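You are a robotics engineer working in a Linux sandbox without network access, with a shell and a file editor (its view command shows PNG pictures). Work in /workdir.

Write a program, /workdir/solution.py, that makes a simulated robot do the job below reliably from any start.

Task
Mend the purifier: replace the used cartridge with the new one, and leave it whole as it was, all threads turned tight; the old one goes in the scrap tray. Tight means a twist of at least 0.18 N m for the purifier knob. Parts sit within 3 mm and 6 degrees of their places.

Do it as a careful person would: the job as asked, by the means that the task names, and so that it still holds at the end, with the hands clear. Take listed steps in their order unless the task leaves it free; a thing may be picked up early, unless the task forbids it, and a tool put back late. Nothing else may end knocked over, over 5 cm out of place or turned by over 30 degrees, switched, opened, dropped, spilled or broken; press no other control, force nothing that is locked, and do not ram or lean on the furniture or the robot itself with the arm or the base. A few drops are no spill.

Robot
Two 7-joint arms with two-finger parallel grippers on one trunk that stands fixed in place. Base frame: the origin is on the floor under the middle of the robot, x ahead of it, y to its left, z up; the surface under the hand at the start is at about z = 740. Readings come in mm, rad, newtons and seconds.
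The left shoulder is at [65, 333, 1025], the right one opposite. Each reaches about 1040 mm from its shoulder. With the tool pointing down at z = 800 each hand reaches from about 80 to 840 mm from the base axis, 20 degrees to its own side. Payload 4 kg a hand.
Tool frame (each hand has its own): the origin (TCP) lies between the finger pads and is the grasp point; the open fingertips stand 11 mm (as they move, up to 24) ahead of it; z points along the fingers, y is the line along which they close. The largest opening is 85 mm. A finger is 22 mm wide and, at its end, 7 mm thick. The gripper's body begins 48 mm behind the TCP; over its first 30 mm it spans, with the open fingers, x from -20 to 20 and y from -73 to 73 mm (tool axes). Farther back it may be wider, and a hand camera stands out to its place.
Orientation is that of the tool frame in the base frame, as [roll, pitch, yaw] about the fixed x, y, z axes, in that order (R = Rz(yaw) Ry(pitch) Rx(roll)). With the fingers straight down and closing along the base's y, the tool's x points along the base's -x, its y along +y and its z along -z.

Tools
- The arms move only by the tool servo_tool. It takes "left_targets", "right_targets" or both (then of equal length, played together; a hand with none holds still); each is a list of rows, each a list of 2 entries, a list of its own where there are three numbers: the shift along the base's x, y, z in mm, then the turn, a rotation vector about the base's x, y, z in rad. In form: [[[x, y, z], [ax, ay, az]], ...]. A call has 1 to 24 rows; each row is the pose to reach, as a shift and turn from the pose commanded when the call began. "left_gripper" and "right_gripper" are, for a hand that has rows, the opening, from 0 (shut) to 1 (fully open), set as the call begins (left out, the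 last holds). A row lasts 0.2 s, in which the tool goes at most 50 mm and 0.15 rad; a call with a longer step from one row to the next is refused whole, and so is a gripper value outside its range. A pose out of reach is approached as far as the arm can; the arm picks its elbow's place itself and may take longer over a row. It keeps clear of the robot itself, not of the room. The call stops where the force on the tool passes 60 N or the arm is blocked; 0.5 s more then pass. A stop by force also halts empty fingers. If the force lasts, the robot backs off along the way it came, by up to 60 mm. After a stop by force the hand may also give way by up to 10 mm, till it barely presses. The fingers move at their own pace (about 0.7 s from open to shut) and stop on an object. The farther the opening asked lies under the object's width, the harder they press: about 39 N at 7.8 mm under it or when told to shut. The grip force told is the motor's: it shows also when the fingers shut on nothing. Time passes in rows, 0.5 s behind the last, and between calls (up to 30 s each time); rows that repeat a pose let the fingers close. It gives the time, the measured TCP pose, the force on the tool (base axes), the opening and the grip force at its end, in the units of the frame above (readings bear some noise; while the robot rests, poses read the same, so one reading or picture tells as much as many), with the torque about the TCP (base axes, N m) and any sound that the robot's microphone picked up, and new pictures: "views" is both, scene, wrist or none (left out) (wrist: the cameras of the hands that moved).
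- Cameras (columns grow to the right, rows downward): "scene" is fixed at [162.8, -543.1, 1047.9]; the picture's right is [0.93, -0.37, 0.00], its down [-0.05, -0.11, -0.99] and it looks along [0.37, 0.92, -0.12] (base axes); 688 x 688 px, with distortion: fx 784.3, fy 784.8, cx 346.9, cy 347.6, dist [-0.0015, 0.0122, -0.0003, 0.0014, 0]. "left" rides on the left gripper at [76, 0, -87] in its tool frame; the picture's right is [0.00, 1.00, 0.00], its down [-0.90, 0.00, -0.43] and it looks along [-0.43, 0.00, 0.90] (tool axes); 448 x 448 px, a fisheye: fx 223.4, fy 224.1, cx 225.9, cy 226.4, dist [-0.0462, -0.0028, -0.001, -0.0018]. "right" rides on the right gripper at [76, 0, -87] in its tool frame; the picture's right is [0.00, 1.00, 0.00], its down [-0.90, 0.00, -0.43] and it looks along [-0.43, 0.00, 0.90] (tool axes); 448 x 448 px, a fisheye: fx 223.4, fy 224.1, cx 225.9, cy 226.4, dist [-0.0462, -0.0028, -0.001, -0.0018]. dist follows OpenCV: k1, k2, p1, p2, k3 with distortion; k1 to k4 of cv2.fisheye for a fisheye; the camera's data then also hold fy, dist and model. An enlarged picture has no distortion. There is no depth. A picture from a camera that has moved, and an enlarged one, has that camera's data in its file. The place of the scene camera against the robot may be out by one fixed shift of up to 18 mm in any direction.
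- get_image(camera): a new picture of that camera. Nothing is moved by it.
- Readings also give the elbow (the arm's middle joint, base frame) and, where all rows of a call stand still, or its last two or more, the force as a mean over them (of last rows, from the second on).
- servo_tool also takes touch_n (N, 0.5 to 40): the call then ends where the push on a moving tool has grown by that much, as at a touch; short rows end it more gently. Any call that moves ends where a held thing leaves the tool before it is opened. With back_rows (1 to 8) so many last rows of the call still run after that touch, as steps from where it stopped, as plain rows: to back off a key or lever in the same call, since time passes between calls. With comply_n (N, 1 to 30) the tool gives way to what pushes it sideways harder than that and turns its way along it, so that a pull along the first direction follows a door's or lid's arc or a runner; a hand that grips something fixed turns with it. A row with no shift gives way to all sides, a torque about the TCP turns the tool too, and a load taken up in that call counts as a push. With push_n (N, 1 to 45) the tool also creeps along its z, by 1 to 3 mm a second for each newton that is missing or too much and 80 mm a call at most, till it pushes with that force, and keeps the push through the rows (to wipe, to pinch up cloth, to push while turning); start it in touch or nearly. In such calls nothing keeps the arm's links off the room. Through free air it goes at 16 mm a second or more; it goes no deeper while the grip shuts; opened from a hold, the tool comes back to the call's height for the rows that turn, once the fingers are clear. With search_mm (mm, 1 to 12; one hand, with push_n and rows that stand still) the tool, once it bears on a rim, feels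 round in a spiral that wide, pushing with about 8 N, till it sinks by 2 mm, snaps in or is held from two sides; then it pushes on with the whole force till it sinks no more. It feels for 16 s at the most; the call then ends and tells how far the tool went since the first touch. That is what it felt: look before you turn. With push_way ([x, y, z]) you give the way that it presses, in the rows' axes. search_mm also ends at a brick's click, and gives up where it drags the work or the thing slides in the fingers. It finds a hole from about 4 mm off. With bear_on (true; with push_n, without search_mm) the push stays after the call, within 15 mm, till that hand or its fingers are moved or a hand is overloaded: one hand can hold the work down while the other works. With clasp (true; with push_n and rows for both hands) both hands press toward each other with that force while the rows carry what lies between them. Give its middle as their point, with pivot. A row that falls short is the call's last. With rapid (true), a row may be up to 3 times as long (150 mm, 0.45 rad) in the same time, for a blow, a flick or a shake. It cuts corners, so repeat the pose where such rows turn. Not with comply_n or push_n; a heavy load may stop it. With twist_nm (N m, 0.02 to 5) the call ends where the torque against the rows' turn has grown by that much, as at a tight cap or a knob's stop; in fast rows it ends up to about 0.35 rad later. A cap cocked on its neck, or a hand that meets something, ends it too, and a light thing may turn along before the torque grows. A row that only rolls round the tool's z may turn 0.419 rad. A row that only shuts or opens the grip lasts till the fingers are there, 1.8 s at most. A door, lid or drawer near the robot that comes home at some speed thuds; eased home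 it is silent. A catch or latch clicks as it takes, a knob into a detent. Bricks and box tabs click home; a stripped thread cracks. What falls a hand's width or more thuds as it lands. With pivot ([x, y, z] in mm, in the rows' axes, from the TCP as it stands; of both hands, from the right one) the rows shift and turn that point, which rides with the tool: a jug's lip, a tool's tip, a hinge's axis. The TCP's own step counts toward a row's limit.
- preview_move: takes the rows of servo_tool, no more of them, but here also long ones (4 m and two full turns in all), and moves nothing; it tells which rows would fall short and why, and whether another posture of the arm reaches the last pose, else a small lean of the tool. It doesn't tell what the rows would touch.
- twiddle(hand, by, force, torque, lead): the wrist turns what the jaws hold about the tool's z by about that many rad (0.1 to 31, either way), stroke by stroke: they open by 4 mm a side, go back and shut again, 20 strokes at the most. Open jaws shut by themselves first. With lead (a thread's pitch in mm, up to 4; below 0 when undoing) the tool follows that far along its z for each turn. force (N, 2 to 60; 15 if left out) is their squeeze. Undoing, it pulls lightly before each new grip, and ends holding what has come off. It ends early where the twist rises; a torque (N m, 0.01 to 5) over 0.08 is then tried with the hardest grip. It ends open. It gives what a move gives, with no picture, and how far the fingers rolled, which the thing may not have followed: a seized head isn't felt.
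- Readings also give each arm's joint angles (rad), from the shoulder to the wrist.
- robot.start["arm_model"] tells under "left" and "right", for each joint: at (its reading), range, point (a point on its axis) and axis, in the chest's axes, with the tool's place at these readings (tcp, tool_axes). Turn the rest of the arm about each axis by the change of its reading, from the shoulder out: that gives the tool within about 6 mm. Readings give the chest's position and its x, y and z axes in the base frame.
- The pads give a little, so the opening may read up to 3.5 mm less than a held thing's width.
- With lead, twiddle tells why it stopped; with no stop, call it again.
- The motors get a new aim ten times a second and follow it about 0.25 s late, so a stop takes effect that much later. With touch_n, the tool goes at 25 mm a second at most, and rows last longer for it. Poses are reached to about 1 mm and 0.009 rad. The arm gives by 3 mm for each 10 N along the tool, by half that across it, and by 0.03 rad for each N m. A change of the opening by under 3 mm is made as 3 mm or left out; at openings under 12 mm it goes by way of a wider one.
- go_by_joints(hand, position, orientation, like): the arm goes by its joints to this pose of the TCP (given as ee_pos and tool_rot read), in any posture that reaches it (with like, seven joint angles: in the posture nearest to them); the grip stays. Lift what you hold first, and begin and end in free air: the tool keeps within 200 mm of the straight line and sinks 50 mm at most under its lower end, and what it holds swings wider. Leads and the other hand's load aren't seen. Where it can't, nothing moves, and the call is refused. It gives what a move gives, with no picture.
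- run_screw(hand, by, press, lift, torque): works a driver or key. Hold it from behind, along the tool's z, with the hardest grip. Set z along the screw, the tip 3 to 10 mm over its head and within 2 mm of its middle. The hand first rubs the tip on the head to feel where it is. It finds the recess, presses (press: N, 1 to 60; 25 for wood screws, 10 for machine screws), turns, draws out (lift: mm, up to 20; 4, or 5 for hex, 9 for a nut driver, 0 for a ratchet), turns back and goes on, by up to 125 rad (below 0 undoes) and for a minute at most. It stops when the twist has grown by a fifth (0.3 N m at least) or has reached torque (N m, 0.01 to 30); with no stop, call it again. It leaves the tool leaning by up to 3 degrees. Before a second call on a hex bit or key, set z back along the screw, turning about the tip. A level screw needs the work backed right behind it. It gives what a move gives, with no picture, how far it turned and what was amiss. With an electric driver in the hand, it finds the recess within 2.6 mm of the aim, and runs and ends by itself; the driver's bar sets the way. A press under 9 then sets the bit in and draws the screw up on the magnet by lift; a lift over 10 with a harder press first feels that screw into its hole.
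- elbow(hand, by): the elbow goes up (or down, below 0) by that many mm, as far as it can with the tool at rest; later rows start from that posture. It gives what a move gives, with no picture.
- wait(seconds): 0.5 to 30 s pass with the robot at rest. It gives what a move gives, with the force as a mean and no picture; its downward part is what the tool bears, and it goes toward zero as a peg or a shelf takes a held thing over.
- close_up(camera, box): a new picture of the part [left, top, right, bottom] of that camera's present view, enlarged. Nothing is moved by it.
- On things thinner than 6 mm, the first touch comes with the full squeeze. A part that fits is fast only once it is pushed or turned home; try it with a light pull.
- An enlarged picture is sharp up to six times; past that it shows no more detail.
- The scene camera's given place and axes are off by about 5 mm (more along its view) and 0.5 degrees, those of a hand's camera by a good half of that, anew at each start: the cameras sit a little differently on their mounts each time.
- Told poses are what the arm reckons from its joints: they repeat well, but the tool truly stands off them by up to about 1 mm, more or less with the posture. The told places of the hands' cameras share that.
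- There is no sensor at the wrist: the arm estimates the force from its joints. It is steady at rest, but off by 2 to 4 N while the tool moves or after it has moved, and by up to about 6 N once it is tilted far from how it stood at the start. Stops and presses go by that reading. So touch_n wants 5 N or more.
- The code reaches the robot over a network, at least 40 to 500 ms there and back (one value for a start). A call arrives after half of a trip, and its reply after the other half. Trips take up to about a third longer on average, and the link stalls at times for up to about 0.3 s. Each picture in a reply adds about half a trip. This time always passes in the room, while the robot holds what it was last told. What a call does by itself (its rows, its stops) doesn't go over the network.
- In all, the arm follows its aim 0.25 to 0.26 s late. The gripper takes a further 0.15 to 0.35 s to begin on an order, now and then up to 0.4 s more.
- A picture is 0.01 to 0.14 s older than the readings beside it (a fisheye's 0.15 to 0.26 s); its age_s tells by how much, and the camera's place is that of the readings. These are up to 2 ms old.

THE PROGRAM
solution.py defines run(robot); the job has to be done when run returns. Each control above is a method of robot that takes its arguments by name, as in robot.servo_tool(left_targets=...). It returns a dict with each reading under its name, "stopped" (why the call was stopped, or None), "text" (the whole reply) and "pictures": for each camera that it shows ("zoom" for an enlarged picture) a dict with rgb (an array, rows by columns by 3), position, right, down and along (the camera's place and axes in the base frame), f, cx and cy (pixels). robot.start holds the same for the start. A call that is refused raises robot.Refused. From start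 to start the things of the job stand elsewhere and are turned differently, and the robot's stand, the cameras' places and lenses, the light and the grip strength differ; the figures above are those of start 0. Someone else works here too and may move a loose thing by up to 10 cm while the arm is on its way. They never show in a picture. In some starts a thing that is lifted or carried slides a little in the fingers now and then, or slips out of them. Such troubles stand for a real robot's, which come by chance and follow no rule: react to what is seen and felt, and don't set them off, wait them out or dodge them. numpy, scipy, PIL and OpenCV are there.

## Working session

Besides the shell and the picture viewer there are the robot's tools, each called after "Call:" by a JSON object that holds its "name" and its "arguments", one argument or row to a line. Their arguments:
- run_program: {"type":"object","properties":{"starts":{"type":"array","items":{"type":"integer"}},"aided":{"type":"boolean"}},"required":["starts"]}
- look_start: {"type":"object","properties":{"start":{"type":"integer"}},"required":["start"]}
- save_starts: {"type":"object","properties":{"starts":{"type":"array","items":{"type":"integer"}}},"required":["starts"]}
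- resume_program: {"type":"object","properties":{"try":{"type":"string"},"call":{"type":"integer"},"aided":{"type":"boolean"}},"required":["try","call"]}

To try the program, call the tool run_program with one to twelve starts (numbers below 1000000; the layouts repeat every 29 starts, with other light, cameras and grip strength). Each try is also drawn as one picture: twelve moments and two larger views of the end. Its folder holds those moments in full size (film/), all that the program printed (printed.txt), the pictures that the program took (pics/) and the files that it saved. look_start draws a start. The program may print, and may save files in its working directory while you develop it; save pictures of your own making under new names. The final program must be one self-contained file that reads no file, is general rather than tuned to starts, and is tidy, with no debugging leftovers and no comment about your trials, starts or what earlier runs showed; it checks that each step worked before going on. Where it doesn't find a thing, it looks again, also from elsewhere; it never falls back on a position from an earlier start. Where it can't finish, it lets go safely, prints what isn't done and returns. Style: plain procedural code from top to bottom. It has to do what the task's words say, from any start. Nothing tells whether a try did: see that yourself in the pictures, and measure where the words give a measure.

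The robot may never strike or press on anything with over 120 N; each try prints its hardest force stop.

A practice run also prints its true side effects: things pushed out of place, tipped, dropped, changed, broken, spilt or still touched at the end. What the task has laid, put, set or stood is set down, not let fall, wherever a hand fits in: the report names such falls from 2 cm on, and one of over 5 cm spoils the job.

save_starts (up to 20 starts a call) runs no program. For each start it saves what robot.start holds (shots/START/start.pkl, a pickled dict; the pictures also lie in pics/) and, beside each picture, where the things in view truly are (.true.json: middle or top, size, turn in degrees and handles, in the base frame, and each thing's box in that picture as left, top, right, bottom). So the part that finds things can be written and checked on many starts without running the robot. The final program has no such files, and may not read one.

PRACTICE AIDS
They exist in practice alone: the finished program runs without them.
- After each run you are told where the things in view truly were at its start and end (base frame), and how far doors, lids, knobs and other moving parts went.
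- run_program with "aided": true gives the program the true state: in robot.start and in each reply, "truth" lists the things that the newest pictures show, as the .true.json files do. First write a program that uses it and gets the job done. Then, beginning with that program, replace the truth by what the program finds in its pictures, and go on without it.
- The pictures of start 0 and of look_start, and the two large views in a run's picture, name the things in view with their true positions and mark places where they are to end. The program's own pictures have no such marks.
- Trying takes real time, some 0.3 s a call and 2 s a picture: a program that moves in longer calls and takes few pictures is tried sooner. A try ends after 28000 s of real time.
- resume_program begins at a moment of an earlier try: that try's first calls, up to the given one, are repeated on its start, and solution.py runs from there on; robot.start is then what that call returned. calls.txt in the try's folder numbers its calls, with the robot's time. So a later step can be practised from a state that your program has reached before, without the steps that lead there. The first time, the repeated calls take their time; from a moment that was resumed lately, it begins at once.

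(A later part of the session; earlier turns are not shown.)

```bash
cd /workdir; paste <(grep " X " runs/016_start0/log.txt | cut -c14-150) <(grep " X " runs/016_start16/log.txt | cut -c14-150) | sed 's/\[.pushed[^]]*\]//g' | cut -c1-260
```

```text
undone 71.5 z 889.6 Fz 1.3 T  rel 23.0 foot -122.0 	undone 64.0 z 889.9 Fz -0.4 T  rel 23.0 foot -101.0 
t 66.2 z 889.6 Fz 13.9 T 0.04 +- 0.03 rel 18.0 foot -122.0 	t 59.2 z 888.5 Fz 29.7 T 0.08 +- 0.01 rel 20.0 foot -101.0 
t 61.6 z 889.6 Fz 15.2 T 0.02 +- 0.02 rel 13.0 foot -122.0 	t 54.1 z 887.5 Fz 30.4 T 0.05 +- 0.00 rel 17.0 foot -101.0 
t 56.6 z 889.5 Fz 14.6 T 0.02 +- 0.04 rel 9.0 foot -122.0 	t 49.0 z 887.3 Fz 30.1 T 0.14 +- 0.06 rel 12.0 foot -101.0 
t 51.5 z 889.5 Fz 14.9 T 0.10 +- 0.02 rel 5.0 foot -122.0 	t 44.4 z 887.3 Fz 29.4 T 0.30 +- 0.06 rel 8.0 foot -101.0 
t 46.4 z 889.4 Fz 15.3 T 0.16 +- 0.01 rel 0.0 foot -122.0 	t 39.7 z 887.3 Fz 30.4 T 0.43 +- 0.05 rel 3.0 foot -101.0 
t 41.7 z 889.3 Fz 12.1 T 0.18 +- 0.05 rel -4.0 foot -122.0 	t 34.6 z 887.3 Fz 29.7 T 0.43 +- 0.04 rel -1.0 foot -101.0 
t 36.8 z 889.2 Fz 15.2 T 0.23 +- 0.02 rel -8.0 foot -122.0 	t 29.7 z 887.2 Fz 28.9 T 0.43 +- 0.04 rel -6.0 foot -101.0 
t 31.8 z 889.2 Fz 16.3 T 0.26 +- 0.04 rel -13.0 foot -122.0 	t 24.4 z 887.2 Fz 27.9 T 0.54 +- 0.19 rel -10.0 foot -102.0 
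t 26.8 z 888.9 Fz 12.9 T 0.24 +- 0.07 rel -16.0 foot -123.0 	t 19.9 z 887.2 Fz 28.8 T 0.67 +- 0.06 rel -13.0 foot -102.0 
t 22.0 z 888.6 Fz 15.5 T 0.39 +- 0.11 rel -19.0 foot -123.0 	t 15.0 z 887.2 Fz 30.5 T 0.62 +- 0.12 rel -16.0 foot -103.0 
t 17.2 z 888.2 Fz 15.5 T 0.36 +- 0.08 rel -23.0 foot -123.0 	t 10.1 z 886.9 Fz 29.9 T 0.92 +- 0.29 rel -19.0 foot -104.0 
t 12.2 z 887.9 Fz 15.6 T 0.38 +- 0.17 rel -27.0 foot -123.0 	t 5.5 z 886.9 Fz 29.0 T 0.97 +- 0.23 rel -22.0 foot -105.0 
t 7.2 z 887.2 Fz 15.2 T 0.67 +- 0.10 rel -28.0 foot -123.0 	t 1.1 z 886.9 Fz 29.2 T 1.16 +- 0.11 rel -24.0 foot -105.0 
t 1.9 z 886.6 Fz 14.8 T 0.62 +- 0.10 rel -28.0 foot -123.0 	t -4.1 z 887.4 Fz 30.6 T 1.24 +- 0.04 rel -25.0 foot -106.0 
t -2.9 z 885.7 Fz 14.8 T 0.51 +- 0.01 rel -29.0 foot -123.0 	t -9.6 z 887.4 Fz 28.4 T 1.05 +- 0.16 rel -26.0 foot -106.0 
t -8.4 z 885.4 Fz 14.7 T 0.56 +- 0.06 rel -29.0 foot -123.0 	t -14.8 z 887.3 Fz 29.9 T 0.95 +- 0.06 rel -26.0 foot -107.0 
t -13.6 z 885.4 Fz 14.9 T 0.49 +- 0.14 rel -29.0 foot -123.0 	t -20.1 z 887.2 Fz 28.4 T 0.90 +- 0.18 rel -26.0 foot -107.0 
t -17.7 z 885.4 Fz 14.5 T 0.75 +- 0.24 rel -30.0 foot -123.0 	t -25.3 z 887.1 Fz 30.5 T 0.68 +- 0.08 rel -26.0 foot -107.0 
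t -22.9 z 885.4 Fz 16.7 T 0.77 +- 0.18 rel -30.0 foot -125.0 	t -29.1 z 887.2 Fz 30.2 T 1.08 +- 0.15 rel -27.0 foot -107.0 
t -27.8 z 885.4 Fz 15.9 T 0.91 +- 0.16 rel -30.0 foot -126.0 	t -34.3 z 886.9 Fz 30.2 T 1.36 +- 0.13 rel -28.0 foot -108.0 
t -32.8 z 885.3 Fz 15.3 T 0.87 +- 0.07 rel -31.0 foot -126.0 	t -39.3 z 887.1 Fz 30.6 T 1.23 +- 0.15 rel -30.0 foot -108.0 
t -38.1 z 885.3 Fz 14.0 T 0.65 +- 0.11 rel -31.0 foot -126.0 	t -44.9 z 887.2 Fz 30.4 T 0.95 +- 0.16 rel -30.0 foot -109.0 
t -43.5 z 885.3 Fz 16.2 T 0.62 +- 0.06 rel -31.0 foot -126.0 	t -50.0 z 887.1 Fz 30.4 T 0.97 +- 0.25 rel -30.0 foot -109.0 
t -48.9 z 885.5 Fz 13.3 T 0.47 +- 0.17 rel -31.0 foot -126.0 	t -55.7 z 887.3 Fz 30.8 T 0.75 +- 0.13 rel -31.0 foot -109.0 
t -53.0 z 885.6 Fz 13.1 T 0.72 +- 0.14 rel -32.0 foot -126.0 	t -61.0 z 887.4 Fz 29.6 T 0.60 +- 0.12 rel -31.0 foot -109.0 
t -58.6 z 885.4 Fz 13.1 T 0.82 +- 0.13 rel -32.0 foot -129.0 	t -65.0 z 887.3 Fz 30.5 T 0.92 +- 0.12 rel -31.0 foot -109.0 
t -63.3 z 885.4 Fz 17.7 T 0.91 +- 0.15 rel -32.0 foot -129.0 	t -70.4 z 887.3 Fz 32.4 T 0.93 +- 0.30 rel -31.0 foot -111.0 
t -68.6 z 885.4 Fz 15.6 T 0.91 +- 0.04 rel -33.0 foot -129.0 	t -75.6 z 887.2 Fz 29.8 T 1.10 +- 0.11 rel -32.0 foot -111.0 
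t -73.8 z 885.4 Fz 13.8 T 0.64 +- 0.14 rel -33.0 foot -129.0 	t -80.9 z 887.3 Fz 31.5 T 0.80 +- 0.13 rel -33.0 foot -111.0 
t -79.1 z 885.4 Fz 14.1 T 0.62 +- 0.08 rel -33.0 foot -129.0 	t -85.8 z 887.3 Fz 31.7 T 0.80 +- 0.13 rel -32.0 foot -112.0 
t -84.6 z 885.4 Fz 13.2 T 0.40 +- 0.07 rel -33.0 foot -129.0 	t -91.7 z 887.3 Fz 29.3 T 0.56 +- 0.05 rel -32.0 foot -112.0 
t -89.3 z 885.6 Fz 14.3 T 0.54 +- 0.15 rel -33.0 foot -131.0 	t -96.0 z 887.5 Fz 31.1 T 0.66 +- 0.11 rel -32.0 foot -112.0 
t -94.0 z 885.6 Fz 18.2 T 0.55 +- 0.23 rel -33.0 foot -133.0 	t -101.2 z 887.4 Fz 31.6 T 0.92 +- 0.14 rel -33.0 foot -112.0 
t -98.6 z 885.5 Fz 12.8 T 0.61 +- 0.05 rel -33.0 foot -136.0 	t -106.1 z 887.4 Fz 29.3 T 0.94 +- 0.06 rel -33.0 foot -112.0 
end -99.8 z 922.3 Fz -1.2 T  rel -33.0 foot -136.0 	
```

```bash
cd /workdir && cat dev/p1.py
```

```text
"""Replace the cartridge of the water purifier.

The left hand takes the purifier apart (knob, housing, seal ring, used cartridge), stands the
used cartridge in the scrap tray and builds the purifier up again round the new one. Every thing
is measured with the hand's camera just before it is taken or built upon.

Lengths are in mm, angles in rad. A thing's place is the middle of its top. A pose of the hand is
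[x, y, z, heading, lean]: the heading is the way from the TCP to the camera seen from above, the
lean tips the fingers from straight down toward that way.
"""
from collections import namedtuple
from types import SimpleNamespace

import cv2
import numpy as np
from scipy import ndimage
from scipy.optimize import least_squares
from scipy.spatial.transform import Rotation

# ---------------------------------------------------------------- the robot and the things

TABLE = 740.0
UP = np.array([0.0, 0.0, 1.0])
SHOULDER = np.array([65.0, 333.0, 1025.0])
ARM_LENGTH = 715.0                      # shoulder to wrist, with a little to spare
HAND_LENGTH = 310.0                     # wrist to TCP
CAMERA = np.array([76.0, 0.0, -87.0])   # in the tool frame
ROD_TOP = TABLE + 135.0
TRAVEL = ROD_TOP + 22.0                 # nothing that the hand carries hangs lower on the way
TRAY_FLOOR = 4.0
PITCH = 1.25
THREAD = 7.0                            # a loose knob rests this far over its seat
TWIST = 0.3                             # N m, well over what counts as tight

KNOB, HOUSING, RING = "knob", "housing", "seal ring"
USED, NEW, FOOT, TRAY = "used cartridge", "new cartridge", "foot", "scrap tray"

# seat: its top over the table when built in; grip: the TCP's height over its top when held
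Part = namedtuple("Part", "radius height seat grip")
PARTS = {
    KNOB: Part(18.5, 24.0, 148.0, 1.5),
    HOUSING: Part(29.0, 102.0, 124.0, -8.0),
    RING: Part(19.0, 16.0, 118.0, 8.5),
    USED: Part(22.0, 80.0, 102.0, -7.0),
    NEW: Part(22.0, 80.0, 102.0, -7.0),
    FOOT: Part(65.0, 22.0, 22.0, None),
    TRAY: Part(85.0, 30.0, None, None),
}

# Circular edges: radius, depth under the top, and which side of them the camera sees.
CARTRIDGE_RIMS = [(22.0, 0.7, "far"), (21.3, 0.0, "near"), (22.0, 7.3, "near"), (12.2, 0.0, "all"), (10.0, 2.5, "far")]
RIMS = {
    KNOB: [(18.7, 6.0, "far"), (18.7, 7.3, "near"), (18.7, 24.0, "near")],
    HOUSING: [(29.0, 0.4, "far"), (28.6, 0.0, "near"), (29.1, 24.3, "near"), (29.1, 32.3, "near"), (4.7, 0.0, "all")],
    RING: [(19.0, 0.7, "far"), (18.3, 0.0, "near"), (19.0, 15.5, "near"), (6.4, 0.0, "all")],
    USED: CARTRIDGE_RIMS,
    NEW: CARTRIDGE_RIMS,
    FOOT: [(65.0, 8.0, "all")],
}

# Colours on circles round a thing's place: colour, radius, and the share of the circle it needs.
LOOKS = {
    KNOB: [("dark", 7, 0.6), ("dark", 14, 0.7), ("not dark", 24, 0.6)],
    HOUSING: [("white", 13, 0.7), ("white", 24, 0.7)],
    RING: [("blue", 11, 0.7), ("blue", 16, 0.8), ("not blue", 25, 0.6)],
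    USED: [("tan", 15, 0.7), ("tan", 19, 0.7), ("not tan", 28, 0.5)],
    NEW: [("dark", 7.5, 0.6), ("white", 15, 0.8), ("white", 19, 0.8)],
    FOOT: [("not table", 35, 0.7), ("not table", 59, 0.7), ("white", 52, 0.5), ("table", 72, 0.6)],
    TRAY: [("red", 35, 0.6), ("red", 45, 0.8), ("red", 52, 0.8), ("not red", 90, 0.9)],
}

# The middle line of the spout: outward from the rod, to the left of that, height over the table.
BEND = np.linspace(0.0, np.pi, 13)
SPOUT = np.stack([55 + 18.5 * (1 - np.cos(BEND)), 19 * (1 - np.cos(BEND)), 95 + 26 * np.sin(BEND)], 1)

# The map of the table: one point for each cell.
CELL = 3.0
GRID = np.stack(np.meshgrid(np.arange(150, 1000, CELL), np.arange(-200, 680, CELL), indexing="ij"), -1)


class Setback(Exception):
    """A step went wrong; it may be tried again."""


class Stuck(Exception):
    """The job can't be finished."""


def at_height(xy, z):
    xy = np.asarray(xy, float)[..., :2]
    return np.concatenate([xy, np.full(xy.shape[:-1] + (1,), float(z))], -1)


def circle(count):
    angles = np.linspace(0, 2 * np.pi, count, endpoint=False)
    return np.stack([np.cos(angles), np.sin(angles), np.zeros(count)], 1)


def lattice(*spans):
    """All combinations of the values in the spans, as rows."""
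    return np.stack(np.meshgrid(*spans), -1).reshape(-1, len(spans)).astype(float)


def tool_axes(heading, lean):
    return Rotation.from_euler("yz", [-lean, heading]).as_matrix() @ np.diag([1.0, -1.0, -1.0])


def spout_line(foot, angle):
    return at_height(foot, TABLE) + Rotation.from_euler("z", angle).apply(SPOUT)


# ---------------------------------------------------------------- pictures

def remounted(picture, mount):
    """The picture with its camera shifted by mount[:3] and turned by mount[3:], in its own axes."""
    axes = np.stack([picture["right"], picture["down"], picture["along"]], 1)
    right, down, along = (axes @ Rotation.from_rotvec(mount[3:]).as_matrix()).T
    return dict(picture, position=picture["position"] + axes @ mount[:3], right=right, down=down, along=along)


def project(picture, points):
    """Pixels of points in a fisheye or an enlarged picture."""
    rays = points - picture["position"]
    x, y, z = rays @ picture["right"], rays @ picture["down"], rays @ picture["along"]
    if picture.get("model") == "fisheye":
        across = np.hypot(x, y) + 1e-9
        angle = np.minimum(np.arctan2(across, z), 1.6)
        scale = angle * np.polyval(np.append(picture["dist"][::-1], 1.0), angle ** 2) / across
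    else:
        scale = 1 / z
    return np.stack([picture["cx"] + picture["f"] * x * scale,
                     picture["cy"] + picture.get("fy", picture["f"]) * y * scale], -1)


def sample(image, pixels):
    """The image's values at pixels given as a table of [column, row]."""
    return cv2.remap(image, pixels.astype(np.float32), None, cv2.INTER_LINEAR)


def tones(picture):
    """Per pixel, in logarithms: red over green, blue over green, and brightness."""
    log = np.log(cv2.GaussianBlur(picture["rgb"].astype(np.float32), (0, 0), 1.0) + 8)
    return np.dstack([log[..., 0] - log[..., 1], log[..., 2] - log[..., 1], log.mean(2)])


def table_tint(pictures):
    """The table's two colour tones: the commonest ones where the work lies."""
    x, y = GRID[..., 0], GRID[..., 1]
    points = at_height(GRID[(x > 400) & (x < 620) & (y > 60) & (y < 440)], TABLE)[None]
    seen = np.concatenate([sample(tones(p), project(p, points))[0, :, :2] for p in pictures])
    tint = np.median(seen, 0)
    for _ in range(3):
        tint = np.median(seen[np.linalg.norm(seen - tint, axis=1) < 0.06], 0)
    return tint


def colour_masks(picture, tint, hidden):
    """Which pixels have which colour. hidden: outlines, as points in space, of what blocks the view."""
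    tone = tones(picture)
    red, blue = tone[..., 0] - tint[0], tone[..., 1] - tint[1]
    paleness = (0.05 * red + 0.12 * blue) / 0.0169     # 0 on the table, 1 on white and grey things
    off_hue = np.abs(0.92 * red - 0.38 * blue)
    rows, columns = np.indices(red.shape)
    seen = (np.hypot(columns - picture["cx"], rows - picture["cy"]) < 0.48 * len(rows)).astype(np.uint8)
    for points in hidden:
        cv2.fillConvexPoly(seen, cv2.convexHull(project(picture, points).astype(np.int32)), 0)
    green = (paleness < 0.5) & (paleness > -2) & (off_hue < 0.07) & (seen > 0)
    light = tone[..., 2] - np.median(tone[..., 2][green if green.any() else seen > 0])
    grey = (off_hue < 0.2) & (paleness > -0.3) & (paleness < 2.6)
    masks = {
        "seen": seen > 0,
        "table": green & (light > -1.0),
        "white": grey & (paleness > 0.4) & (light > -0.4),
        "dark": (grey & (light < -0.35)) | ((light < -1.0) & (red < 0.4) & (red > -0.3)),
        "blue": (red < -0.25) & (blue > 0.5),
        "tan": (red > 0.12) & (red < 0.45) & (blue < -0.15),
        "red": red > 0.5,
    }
    masks["ground"] = masks["table"] | masks["red"]
    return {name: (mask & (seen > 0)).astype(np.float32) for name, mask in masks.items()}


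def match(pictures, looks, xy):
    """How well (0 to 1, a little more for a full match) the looks fit at the places xy."""
    score, fullness = np.ones(len(xy)), np.zeros(len(xy))
    for colour, radius, share, z in looks:
        points = at_height(xy, z)[:, None] + radius * circle(16)
        hits, seen = 0.0, 0.0
        for picture in pictures:
            pixels = project(picture, points)
            hits = hits + sample(picture["masks"][colour.replace("not ", "")], pixels).sum(1)
            seen = seen + sample(picture["masks"]["seen"], pixels).sum(1)
        part = (seen - hits if colour.startswith("not ") else hits) / np.maximum(seen, 12)
        score *= np.minimum(part / share, 1)
        fullness += part / len(looks)
    return score * (0.8 + 0.25 * fullness)


def best_match(pictures, looks, middle, reach):
    """The place within reach of middle where the looks fit best, and its score."""
    xy = GRID[::2, ::2].reshape(-1, 2)
    xy = xy[np.linalg.norm(xy - middle[:2], axis=1) < reach]
    if not len(xy):
        return middle[:2], 0.0
    steps = np.linspace(-0.35, 0.35, 33) * max(look[1] for look in looks)
    near = xy[np.argmax(match(pictures, looks, xy))] + lattice(steps, steps)
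    score = match(pictures, looks, near)
    return np.average(near, 0, np.maximum(score - score.max() + 0.05, 0)), score.max()


def map_table(pictures):
    """The cells of the map where the bare table shows, the x of its front edge, the y of the wall."""
    pixels = [project(p, at_height(GRID, TABLE)) for p in pictures]
    votes = sum(sample(p["masks"]["table"], at) for p, at in zip(pictures, pixels))
    seen = sum(sample(p["masks"]["seen"], at) for p, at in zip(pictures, pixels))
    free = (votes > np.maximum(0.4 * seen, 0.5)).astype(np.uint8)
    labels, _ = ndimage.label(ndimage.binary_opening(cv2.medianBlur(free, 5), iterations=2))
    free = labels == 1 + np.argmax(np.bincount(labels.ravel(), minlength=2)[1:])
    x, y = GRID[..., 0], GRID[..., 1]
    front = np.median(np.where(free, x, np.inf).min(0)[free.sum(0) > 60])
    wall = np.median(np.where(free, y, -np.inf).max(1)[free.sum(1) > 80])
    return free & (x >= front) & (y <= wall), front, wall


def spout_angle(pictures, foot):
    """The way in which the spout stands: where its bend shows as a line on any ground."""
    angles = np.radians(np.arange(0, 360, 2.0))
    lines = np.stack([spout_line(foot, angle)[2:] for angle in angles])
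    way = lines[:, -1:] - lines[:, :1]
    side = np.cross(UP, way / np.linalg.norm(way, axis=-1, keepdims=True)) * 9
    score = np.zeros(len(angles))
    for picture in pictures:
        tone = tones(picture) * np.float32([3, 3, 1])
        middle, left, right = (sample(tone, project(picture, lines + k * side)) for k in (0, 1, -1))
        ridge = np.minimum(np.linalg.norm(middle - left, axis=-1), np.linalg.norm(middle - right, axis=-1))
        ridge = np.clip(ridge - 0.5 * np.linalg.norm(left - right, axis=-1), 0, 0.3)
        score += (ridge * sample(picture["masks"]["seen"], project(picture, lines))).sum(1)
    return angles[np.argmax(ndimage.gaussian_filter1d(score, 1.0, mode="wrap"))]


def rim_points(name, camera, held):
    """Points on those rims of a thing that a camera sees (in the thing's axes), and their tangents."""
    around = circle(72)
    if held:
        around = around[np.abs(around[:, 1]) < 0.93]     # the pads hide the rest
    points, tangents = [], []
    for radius, depth, side in RIMS[name]:
        facing = around @ camera > radius
        shown = around[{"all": facing | ~facing, "near": facing, "far": ~facing}[side]][::1 if radius > 8 else 2]
        points.append(radius * shown + depth * UP)
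        tangents.append(np.cross(UP, shown))
    return np.concatenate(points), np.concatenate(tangents)


def edge_field(picture, scale):
    """The picture's gradients as xx, 2xy and yy, in units of its grain. scale: pixels to the mm."""
    image = np.log(cv2.GaussianBlur(picture["rgb"].astype(np.float32), (0, 0), max(1.0, 0.2 * scale)) + 25)
    dx, dy = cv2.Sobel(image, -1, 1, 0), cv2.Sobel(image, -1, 0, 1)
    field = np.dstack([(dx * dx).sum(2), 2 * (dx * dy).sum(2), (dy * dy).sum(2)])
    return field / (np.median(field[..., 0] + field[..., 2]) + 1e-6)


def edge_strength(field, pixels, normals):
    weights = np.stack([normals[..., 0] ** 2, normals[..., 0] * normals[..., 1], normals[..., 1] ** 2], -1)
    return np.sqrt(np.maximum((sample(field, pixels) * weights).sum(-1), 0))


def fit_rims(picture, name, top, axes, shifts, tilts=(0.0,), held=False):
    """Fit a thing's rims to the edges in an enlarged picture.

    The thing is sought at top + axes @ shift, upright along -axes[:, 2] but for a tilt about
    axes[:, 1]; shifts and tilts are the first guesses. A held thing's tilt is fitted too.
    Returns [shift, tilt] and the share of the rims that lies on an edge.
    """
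    camera = tool_axes(0, np.mean(tilts)) @ axes.T @ (picture["position"] - top) * [1, -1, -1]
    points, tangents = rim_points(name, camera, held)
    scale = picture["f"] / np.linalg.norm(top - picture["position"])
    field, free = edge_field(picture, scale), 4 if held else 3

    def pixels(shift, tilt, model=points):
        turned = model * [1, -1, -1] @ tool_axes(0, tilt)
        return project(picture, top + (turned + shift) @ axes.T)

    def normals(shift, tilt):
        along = pixels(shift, tilt, points + 0.01 * tangents) - pixels(shift, tilt)
        return along[:, ::-1] * [1, -1] / np.linalg.norm(along, axis=1, keepdims=True)

    def refine(found):
        for band in (1.2, 0.8, 0.5, 0.5):
            normal, steps = normals(found[:3], found[3]), np.linspace(-band, band, 31) * scale
            lines = pixels(found[:3], found[3])[:, None] + normal[:, None] * steps[:, None]
            strength = edge_strength(field, lines, normal[:, None])
            peak = np.argmax(strength, 1)
            marks = lines[np.arange(len(lines)), peak]
            clear = (strength.max(1) > 2) & (peak > 0) & (peak < len(steps) - 1)
            if clear.sum() < 12:
                return found, 0.0

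            def misses(values):
                values = np.append(values, found[free:])
                return ((pixels(values[:3], values[3]) - marks) * normal).sum(1)[clear] / scale

            found[:free] = least_squares(misses, found[:free], loss="cauchy", f_scale=0.15,
                                         x_scale=[1, 1, 3, 0.03][:free], max_nfev=15).x
        return found, np.sum(np.abs(misses(found[:free])) < 0.3) / len(points)

    # For the rough search, faint and strong edges count alike.
    even = field / (cv2.GaussianBlur(field[..., 0] + field[..., 2], (0, 0), scale) + 9)[..., None]
    even = cv2.GaussianBlur(even, (0, 0), 0.35 * scale)
    guesses = np.concatenate([np.column_stack([shifts, np.full(len(shifts), tilt)]) for tilt in tilts])
    scores = np.concatenate([edge_strength(even, pixels(shifts[:, None], tilt), normals(np.zeros(3), tilt)).mean(1)
                             for tilt in tilts])
    return max((refine(guess) for guess in guesses[np.argsort(-scores)[:5]]), key=lambda fit: fit[1])


def fit_standing(picture, name, guess):
    """The top of an upright thing near guess as its rims show it, and the share of them that fits."""
    steps, axes = np.linspace(-10, 10, 31), tool_axes(0, 0)
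    found, share = fit_rims(picture, name, guess, axes, lattice(steps, steps, [-8, -4, 0, 4, 8]))
    return guess + axes @ found[:3], share


def on_level(picture, point, z):
    """Where the ray from the camera through the point meets the height z."""
    ray = point - picture["position"]
    return picture["position"] + ray * (z - picture["position"][2]) / ray[2]


def solve_mount(views, z):
    """The error of the camera's mount from views (picture, fitted point) of one point at height z."""
    marks = [project(picture, point) for picture, point in views]

    def misses(values):
        point = at_height(values[6:], z)
        errors = [(project(remounted(picture, values[:6]), point) - mark)
                  * np.linalg.norm(point - picture["position"]) / picture["f"]
                  for (picture, _), mark in zip(views, marks)]
        return np.concatenate(errors + [0.15 * values[:6] / [2.5, 2.5, 2.5, 0.005, 0.005, 0.005]])

    start = np.append(np.zeros(6), np.mean([point[:2] for _, point in views], 0))
    solution = least_squares(misses, start, x_scale=[1, 1, 1, 0.005, 0.005, 0.005, 1, 1])
    return solution.x[:6], at_height(solution.x[6:], z), np.abs(solution.fun[:-6]).max()
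```

```bash
cd /workdir && cat dev/p2.py
```

```text
# ---------------------------------------------------------------- moving the hand

def tool_frame(job):
    """The TCP's position and the tool's axes, as last read."""
    axes = Rotation.from_euler("xyz", job.reading["left_tool_rot"]).as_matrix()
    return np.array(job.reading["left_ee_pos"], float), axes


def bearing(point):
    """The way from the shoulder to the point: at this heading the wrist has room to both sides."""
    return np.arctan2(point[1] - SHOULDER[1], point[0] - SHOULDER[0])


def hand_pose(job):
    """The hand's pose as last read; the wrist's roll tells which way round its heading is wound."""
    position, axes = tool_frame(job)
    rough = bearing(position) - job.reading["left_joint angles"][6]
    heading = rough + (np.arctan2(axes[0, 1], -axes[1, 1]) - rough + np.pi) % (2 * np.pi) - np.pi
    return np.append(position, [heading, np.arcsin(axes[2, 0])])


def with_height(pose, z):
    return np.concatenate([pose[:2], [z], pose[3:]])


def move(job, pose, step=40.0, **options):
    """Go straight toward the pose, by step mm a row. Returns why the hand stopped, or None."""
    for _ in range(4):
        start, (position, axes) = hand_pose(job), tool_frame(job)
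        change = pose - start
        count = int(max(np.linalg.norm(change[:3]) / step, np.linalg.norm(change[3:]) / 0.11)) + 1
        way = start + np.outer(np.arange(1, count + 1)[:23] / count, change)
        rows = [[(p[:3] - position).tolist(), Rotation.from_matrix(tool_axes(*p[3:]) @ axes.T).as_rotvec().tolist()]
                for p in way]
        job.reading = job.robot.servo_tool(left_targets=rows + rows[-1:], **options)
        if job.reading["stopped"] or count <= 23:
            break
    if job.held and not holds(job, job.held):
        raise Setback(f"the {job.held} slipped out of the fingers")
    return job.reading["stopped"]


def go(job, pose, **options):
    """Go to the pose through free air."""
    stopped = move(job, pose, **options)
    miss = hand_pose(job) - pose
    if stopped or np.linalg.norm(miss[:3]) > 5 or np.linalg.norm(miss[3:]) > 0.06:
        raise Setback(f"the hand didn't get to its pose ({stopped or 'out of reach'})")


def feel_down(job, pose, step=5.0, force=7.0):
    """Go toward the pose till the hand meets something. Returns the height that is left."""
    for _ in range(4):
        before = hand_pose(job)[2]
        if not move(job, pose, step, touch_n=force) or before - hand_pose(job)[2] < 1.0:
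            break
    return hand_pose(job)[2] - pose[2]


def set_fingers(job, width):
    job.reading = job.robot.servo_tool(left_targets=[[[0, 0, 0], [0, 0, 0]]], left_gripper=min(width / 85, 1.0))


def holds(job, name):
    return (abs(job.reading["left_gripper_width"] - 2 * PARTS[name].radius + 1) < 3.5
            and job.reading["left_gripper_force"] > 10)


def travel_height(name):
    """The TCP's height on the way, with that part in the hand or with none."""
    return TRAVEL + max(28.0, PARTS[name].height + PARTS[name].grip if name else 0.0)


def rise(job):
    pose = hand_pose(job)
    if pose[2] < travel_height(job.held) - 3:
        go(job, with_height(pose, travel_height(job.held)), step=20.0)


# ---------------------------------------------------------------- choosing poses and spots

def place_of(job, name):
    return at_height(job.places[FOOT], TABLE + PARTS[name].seat) if name in job.built else job.places[name]


def cells_near(points, radius):
    return np.any([np.linalg.norm(GRID - point[:2], axis=-1) < radius for point in points], 0)


def height_map(job):
    """How high things may stand over the table; what isn't known rises steeply from its edge."""
    known = {name: cells_near([place], PARTS[name].radius) for name, place in job.places.items()}
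    unknown = ~job.free & ~ndimage.binary_dilation(np.any(list(known.values()), 0), iterations=5)
    heights = np.where(unknown, 50 + 2 * CELL * ndimage.distance_transform_edt(unknown), 0.0)
    heights[GRID[..., 0] < job.front] = 0.0
    heights[GRID[..., 1] > job.wall] = 500.0
    heights[cells_near(spout_line(job.places[FOOT], job.spout), 7.0)] = SPOUT[:, 2].max() + 4
    for name, cells in known.items():
        heights[cells] = np.maximum(heights[cells], job.places[name][2] - TABLE)
    return heights


def view_pose(point, z, heading, lean):
    """The pose at the height z that puts the camera straight over the point."""
    return np.append(at_height(point - tool_axes(heading, lean) @ CAMERA, z), [heading, lean])


def within_reach(pose):
    return np.linalg.norm(pose[:3] - HAND_LENGTH * tool_axes(*pose[3:])[:, 2] - SHOULDER) < ARM_LENGTH


def choose_stance(job, top, name, leans=(0.0, 0.15, 0.3, 0.45)):
    """Heading and lean for handling the part with its top there: within reach and clear of things."""
    part = PARTS[name]
    sides = np.array([[-1], [1]])
    hand = np.concatenate([
        lattice([-11, 0, 11], sides * (part.radius + np.array([10, 22])), [23]),
        lattice([-14, 0, 14], sides * (part.radius + 36), [-12]),
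        lattice([-20, 0, 20], sides * [50, 62, 74], [-45]),
        lattice([50, 75, 100], [-25, 0, 25], [-62]),
        55 * circle(12) - 110 * UP])
    heights = height_map(job)
    margins = [ndimage.maximum_filter(heights, size) for size in (1, 5, 9, 15)]
    options = []
    for turn, lean in lattice(np.arange(-1.6, 1.9, 0.1), leans):
        stance = [bearing(top) + turn, lean]
        low = np.append(top + part.grip * UP, stance)
        poses = [low, with_height(low, travel_height(name)), view_pose(top, travel_height(job.held), *stance)]
        points = np.concatenate([pose[:3] + hand @ tool_axes(*stance).T for pose in poses])
        cells = ((points[:, :2] - GRID[0, 0]) / CELL).T
        levels = np.maximum(points[:, 2] - TABLE - 4, 1)
        crowding = sum(weight * np.sum(ndimage.map_coordinates(margin, cells, order=0) > levels)
                       for weight, margin in zip((4, 2, 1, 0.2), margins))
        if all(within_reach(pose) for pose in poses):
            options.append((crowding + abs(turn) + 20 * lean, stance))
    if not options:
        raise Stuck(f"the {name} is out of reach")
    return min(options)[1]


def parking_spot(job, name):
    """A free spot on the table, near the purifier, with room for the part and the hand."""
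    taken = cells_near(spout_line(job.places[FOOT], job.spout), 25.0)
    for other, place in job.places.items():
        taken |= cells_near([place], PARTS[other].radius + 5)
    room = CELL * ndimage.distance_transform_edt(job.free & ~taken)
    reach = np.linalg.norm(GRID - SHOULDER[:2], axis=-1)
    usable = (reach > 280) & (reach < 650) & (GRID[..., 1] > 20) & (GRID[..., 1] < job.wall - 95)
    usable &= room > PARTS[name].radius + 12
    if not usable.any():
        raise Stuck(f"the table has no free spot for the {name}")
    merit = np.minimum(room, 75) - 0.04 * np.linalg.norm(GRID - job.places[FOOT][:2], axis=-1)
    return GRID[usable][np.argmax(merit[usable])]


# ---------------------------------------------------------------- finding things

def take_picture(job):
    """A picture from the hand, and the outlines of the hand and its load in it."""
    picture = remounted(job.robot.get_image(camera="left")["pictures"]["left"], job.mount)
    outlines = [lattice([-20, 14], np.linspace(-75, 75, 7), [-80, -30, 24])]
    if job.held:
        part = PARTS[job.held]
        outlines.append(np.concatenate([(part.radius + 4) * circle(12) + (part.grip + depth) * UP
                                        for depth in (0, part.height + 4)]))
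    position, axes = tool_frame(job)
    return picture, [position + outline @ axes.T for outline in outlines]


def with_masks(job, picture, outlines):
    return dict(picture, masks=colour_masks(picture, job.tint, outlines))


def enlarge(job, point, radius):
    """An enlarged picture of what lies within the radius of the point."""
    position, axes = tool_frame(job)
    local = (point - position) @ axes
    half = np.clip(job.lens["f"] * radius / np.linalg.norm(local - CAMERA), 38, 150)
    middle = np.clip(project(job.lens, local), half, len(job.lens["rgb"]) - half)
    box = [int(value) for value in np.append(middle - half, middle + half)]
    return remounted(job.robot.close_up(camera="left", box=box)["pictures"]["zoom"], job.mount)


def looks_of(job, name):
    """The colours by which a thing is known where it now stands, each with its height."""
    z = job.places[name][2]
    looks = [look + (z,) for look in LOOKS[name]]
    if name == FOOT and job.built:
        looks += [look + (TABLE + PARTS[job.built[-1]].seat,) for look in LOOKS[job.built[-1]]]
    elif name not in (FOOT, TRAY):
        looks += [("ground", PARTS[name].radius + gap, 0.6, z) for gap in (7, 16)]
    return looks


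def survey(job):
    """Look over the table from several places: map it and note where the things stand."""
    rise(job)
    shots = []
    for x, y in ((460, 300), (620, 300), (620, 130), (460, 130)):
        go(job, np.array([x, y, 1060.0, 0.0, 0.0]))
        shots.append(take_picture(job))
    job.tint = table_tint([picture for picture, _ in shots])
    pictures = [with_masks(job, *shot) for shot in shots]
    job.free, job.front, job.wall = map_table(pictures)
    for name, place in job.places.items():
        for reach in (130, 1000):
            xy, score = best_match(pictures, looks_of(job, name), place, reach)
            if score > 0.75:
                job.places[name] = at_height(xy, place[2])
                break
    job.spout = spout_angle(pictures, job.places[FOOT])


def locate(job, name, stance):
    """Measure where a thing stands, with the camera straight over it."""
    base = FOOT if name in job.built else name
    for _ in range(3):
        expected = job.places[base]
        go(job, view_pose(expected, travel_height(job.held), *stance))
        xy, score = best_match([with_masks(job, *take_picture(job))], looks_of(job, base), expected, 40)
        if score < 0.6:
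            break
        job.places[base] = at_height(xy, expected[2])
        if np.linalg.norm(xy - expected[:2]) > 15:
            continue
        if name == TRAY:
            return job.places[TRAY]
        guess = place_of(job, name)
        picture = enlarge(job, guess, PARTS[name].radius + 18)
        top, share = fit_standing(picture, name, guess)
        if share > 0.45 and abs(top[2] - guess[2]) < 15:
            top = on_level(picture, top, guess[2])
            job.places[base] = at_height(top, expected[2])
            return top
    raise Setback(f"the {name} doesn't show where it was")


def calibrate(job):
    """Find how the camera truly sits on the hand, from views of the knob from several sides."""
    ahead = bearing(job.places[FOOT])
    knob = locate(job, KNOB, [ahead, 0.0])
    views, low = [], travel_height(None)
    for turn, back, z in ((0.0, 1, low), (0.0, 1, low + 60), (-1.3, 0, low), (0.0, 0, low),
                          (0.9, 0, low), (1.8, 0, low), (1.8, 0, low + 60)):
        offset = back * tool_axes(ahead + turn, 0.0) @ CAMERA
        go(job, np.append(at_height(knob - offset, z), [ahead + turn, 0.0]))
        picture = enlarge(job, knob - 12 * UP, 42.0)
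        top, share = fit_standing(picture, KNOB, knob)
        if share > 0.6:
            views.append((picture, top - 10 * UP))
    if len(views) < 6:
        raise Setback("the knob doesn't show clearly")
    mount, _, miss = solve_mount(views, knob[2] - 10)
    if miss > 1.0:
        raise Setback("the views of the knob don't agree")
    job.mount = job.mount + mount


def see_between_fingers(job, name, lean):
    """Where the part's top is in the tool frame, and the lean at which the part stands upright."""
    position, axes = tool_frame(job)
    expected = tool_axes(0, lean).T @ (-PARTS[name].grip * UP)
    top = position + axes @ expected
    picture = enlarge(job, top + axes[:, 2] * 8, PARTS[name].radius + 20)
    shifts = 0.8 * lattice(range(-10, 11), range(-5, 6), range(-5, 16))
    found, share = fit_rims(picture, name, top, axes, shifts, lean + 0.05 * np.arange(-2, 3), held=True)
    if share < 0.45:
        raise Setback(f"the {name} doesn't show between the fingers")
    return expected + found[:3], found[3]


# ---------------------------------------------------------------- the steps

def reach_round(job, name, stance):
    """Bring the open fingers down on both sides of the part."""
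    part = PARTS[name]
    pose = np.append(locate(job, name, stance) + part.grip * UP, stance)
    go(job, with_height(pose, travel_height(None)), left_gripper=min((2 * part.radius + 22) / 85, 1.0))
    go(job, with_height(pose, pose[2] - part.grip + 30))
    if feel_down(job, pose) > 3:
        raise Setback(f"the fingers met something over the {name}")
    job.hold, job.lean = see_between_fingers(job, name, stance[1])
    if np.linalg.norm(job.hold + tool_axes(*stance).T @ (part.grip * UP)) > 4:
        raise Setback(f"the {name} isn't in the middle of the fingers")
    return pose


def note_held(job, name):
    job.held = name
    if name in job.built:
        job.built.remove(name)
    else:
        del job.places[name]


def pick_up(job, name):
    reach_round(job, name, choose_stance(job, place_of(job, name), name))
    set_fingers(job, 0.0)
    if not holds(job, name):
        raise Setback(f"the fingers didn't shut on the {name}")
    note_held(job, name)
    rise(job)


def unscrew_knob(job):
    """Turn the knob off its thread and lift it."""
    pose = reach_round(job, KNOB, [bearing(job.places[FOOT]) - 1.2, 0.0])
    for turns in range(2, 14, 2):
        job.reading = job.robot.twiddle(hand="left", by=-4 * np.pi, force=20, lead=-PITCH)
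        if holds(job, KNOB):
            note_held(job, KNOB)
            return rise(job)
        if job.reading["stopped"]:
            break
        go(job, np.append(pose[:3] + min(turns * PITCH, THREAD) * UP, [hand_pose(job)[3], 0.0]))
    raise Setback("the knob didn't come off")


def seat_for(job, name, goal):
    """Where the held part's top is to end, looked at afresh, and the heading to bring it there."""
    part = PARTS[name]
    if goal is None:
        top = at_height(parking_spot(job, name), TABLE + part.height)
    else:
        top = at_height(job.places[goal], TABLE + (part.seat if goal == FOOT else part.height + TRAY_FLOOR))
    stance = choose_stance(job, top, name, [job.lean])
    if goal is not None:
        return at_height(locate(job, goal, stance), top[2]), stance[0]
    go(job, view_pose(top, travel_height(name), *stance))
    bare = [("table", radius, 0.9, TABLE) for radius in np.arange(5, part.radius + 16, 8)]
    if match([with_masks(job, *take_picture(job))], bare, top[None]) < 0.9:
        raise Setback(f"the spot for the {name} is taken")
    return top, stance[0]


def put_down(job, name, goal):
    """Lower the held part onto the rod (goal FOOT), into the tray or (goal None) onto the table."""
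    part = PARTS[name]
    top, heading = seat_for(job, name, goal)
    on_thread = name == KNOB and goal == FOOT
    if on_thread:
        top = top + THREAD * UP

    def pose_at(z):
        return np.append(at_height(top, z) - tool_axes(heading, job.lean) @ job.hold, [heading, job.lean])

    go(job, with_height(pose_at(top[2]), travel_height(name)))
    job.hold, job.lean = see_between_fingers(job, name, job.lean)
    clear = (ROD_TOP + 6 if goal == FOOT else TABLE + 16) + part.height
    go(job, with_height(pose_at(top[2]), travel_height(name)))
    go(job, pose_at(clear), step=25.0)
    if goal == FOOT:
        go(job, pose_at(clear))
    if feel_down(job, pose_at(top[2] + 4)) > 3 and goal == FOOT:
        job.reading = job.robot.servo_tool(left_targets=[[[0, 0, 0], [0, 0, 0]]] * 3, push_n=8, search_mm=4,
                                           push_way=[0, 0, -1])
        top = at_height(tool_frame(job)[0] + tool_frame(job)[1] @ job.hold, top[2])
        feel_down(job, pose_at(top[2] + 4))
    miss = feel_down(job, pose_at(top[2] - 9), step=1.5) - 9
    if abs(miss) > (3 if goal == FOOT else 7):
        raise Setback(f"the {name} didn't come to rest where it should ({miss:.0f} mm off)")
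    job.held = None
    if goal == FOOT:
        job.built.append(name)
    else:
        job.places[name] = top
    if not on_thread:
        set_fingers(job, 2 * part.radius + 20)
        rise(job)


def tighten_knob(job):
    """Turn the knob down its thread till it is tight."""
    pose = hand_pose(job)
    for turns in range(2, 14, 2):
        job.reading = job.robot.twiddle(hand="left", by=4 * np.pi, force=20, torque=TWIST, lead=PITCH)
        if job.reading["stopped"]:
            break
        go(job, np.append(pose[:3] - min(turns * PITCH, THREAD) * UP, [hand_pose(job)[3], 0.0]))
    set_fingers(job, 60)
    rise(job)


def recover(job):
    """After a setback: get the hand clear and look over the table again."""
    if job.held and not holds(job, job.held):
        name, job.held = job.held, None
        position = tool_frame(job)[0]
        if np.linalg.norm(position[:2] - job.places[FOOT][:2]) < 8:
            job.built.append(name)
        else:
            job.places[name] = at_height(position, TABLE + PARTS[name].height)
    if not job.held:
        set_fingers(job, 85.0)
    survey(job)


def persist(job, step, *arguments):
    """Do the step; after a setback, recover and try it again."""
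    for attempt in range(5):
        try:
            if attempt:
                recover(job)
            return step(job, *arguments)
        except Setback as setback:
            reason = str(setback)
            print("Setback:", reason)
    raise Stuck(reason)


def bring(job, name, goal):
    if job.held != name:
        if name == KNOB and name in job.built:
            unscrew_knob(job)
        else:
            pick_up(job, name)
    put_down(job, name, goal)
    if name == KNOB and goal == FOOT:
        tighten_knob(job)
    else:
        locate(job, name, choose_stance(job, place_of(job, name), name))


def get_ready(job):
    """Move the right hand aside and bring the left one over the table, its wrist in mid range."""
    shift = np.array([380.0, -300.0, 1120.0]) - job.reading["right_ee_pos"]
    count = int(np.linalg.norm(shift) / 40) + 1
    job.robot.servo_tool(right_targets=[[(shift * (i + 1) / count).tolist(), [0, 0, 0]] for i in range(count)])
    job.reading = job.robot.go_by_joints(hand="left", position=[460, 280, 1080], orientation=[np.pi, 0, 0],
                                         like=[0.15, 0.2, 0.0, 1.5, 0.0, 1.45, 0.15])


def new_job(robot):
    """What the program knows: at first only what the things are and how the purifier is built."""
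    job = SimpleNamespace(robot=robot, reading=robot.start, mount=np.zeros(6), held=None,
                          built=[USED, RING, HOUSING, KNOB])
    job.places = {name: np.array([0.0, 0.0, TABLE + PARTS[name].height]) for name in (FOOT, NEW, TRAY)}
    position, axes = tool_frame(job)
    lens = robot.start["pictures"]["left"]
    job.lens = dict(lens, position=(lens["position"] - position) @ axes,
                    **{axis: lens[axis] @ axes for axis in ("right", "down", "along")})
    return job


def run(robot):
    job = new_job(robot)
    try:
        get_ready(job)
        persist(job, survey)
        persist(job, calibrate)
        for name, goal in ((KNOB, None), (HOUSING, None), (RING, None), (USED, TRAY),
                           (NEW, FOOT), (RING, FOOT), (HOUSING, FOOT), (KNOB, FOOT)):
            persist(job, bring, name, goal)
        print("Done.")
    except (Stuck, robot.Refused) as trouble:
        print("Not done:", trouble)
```

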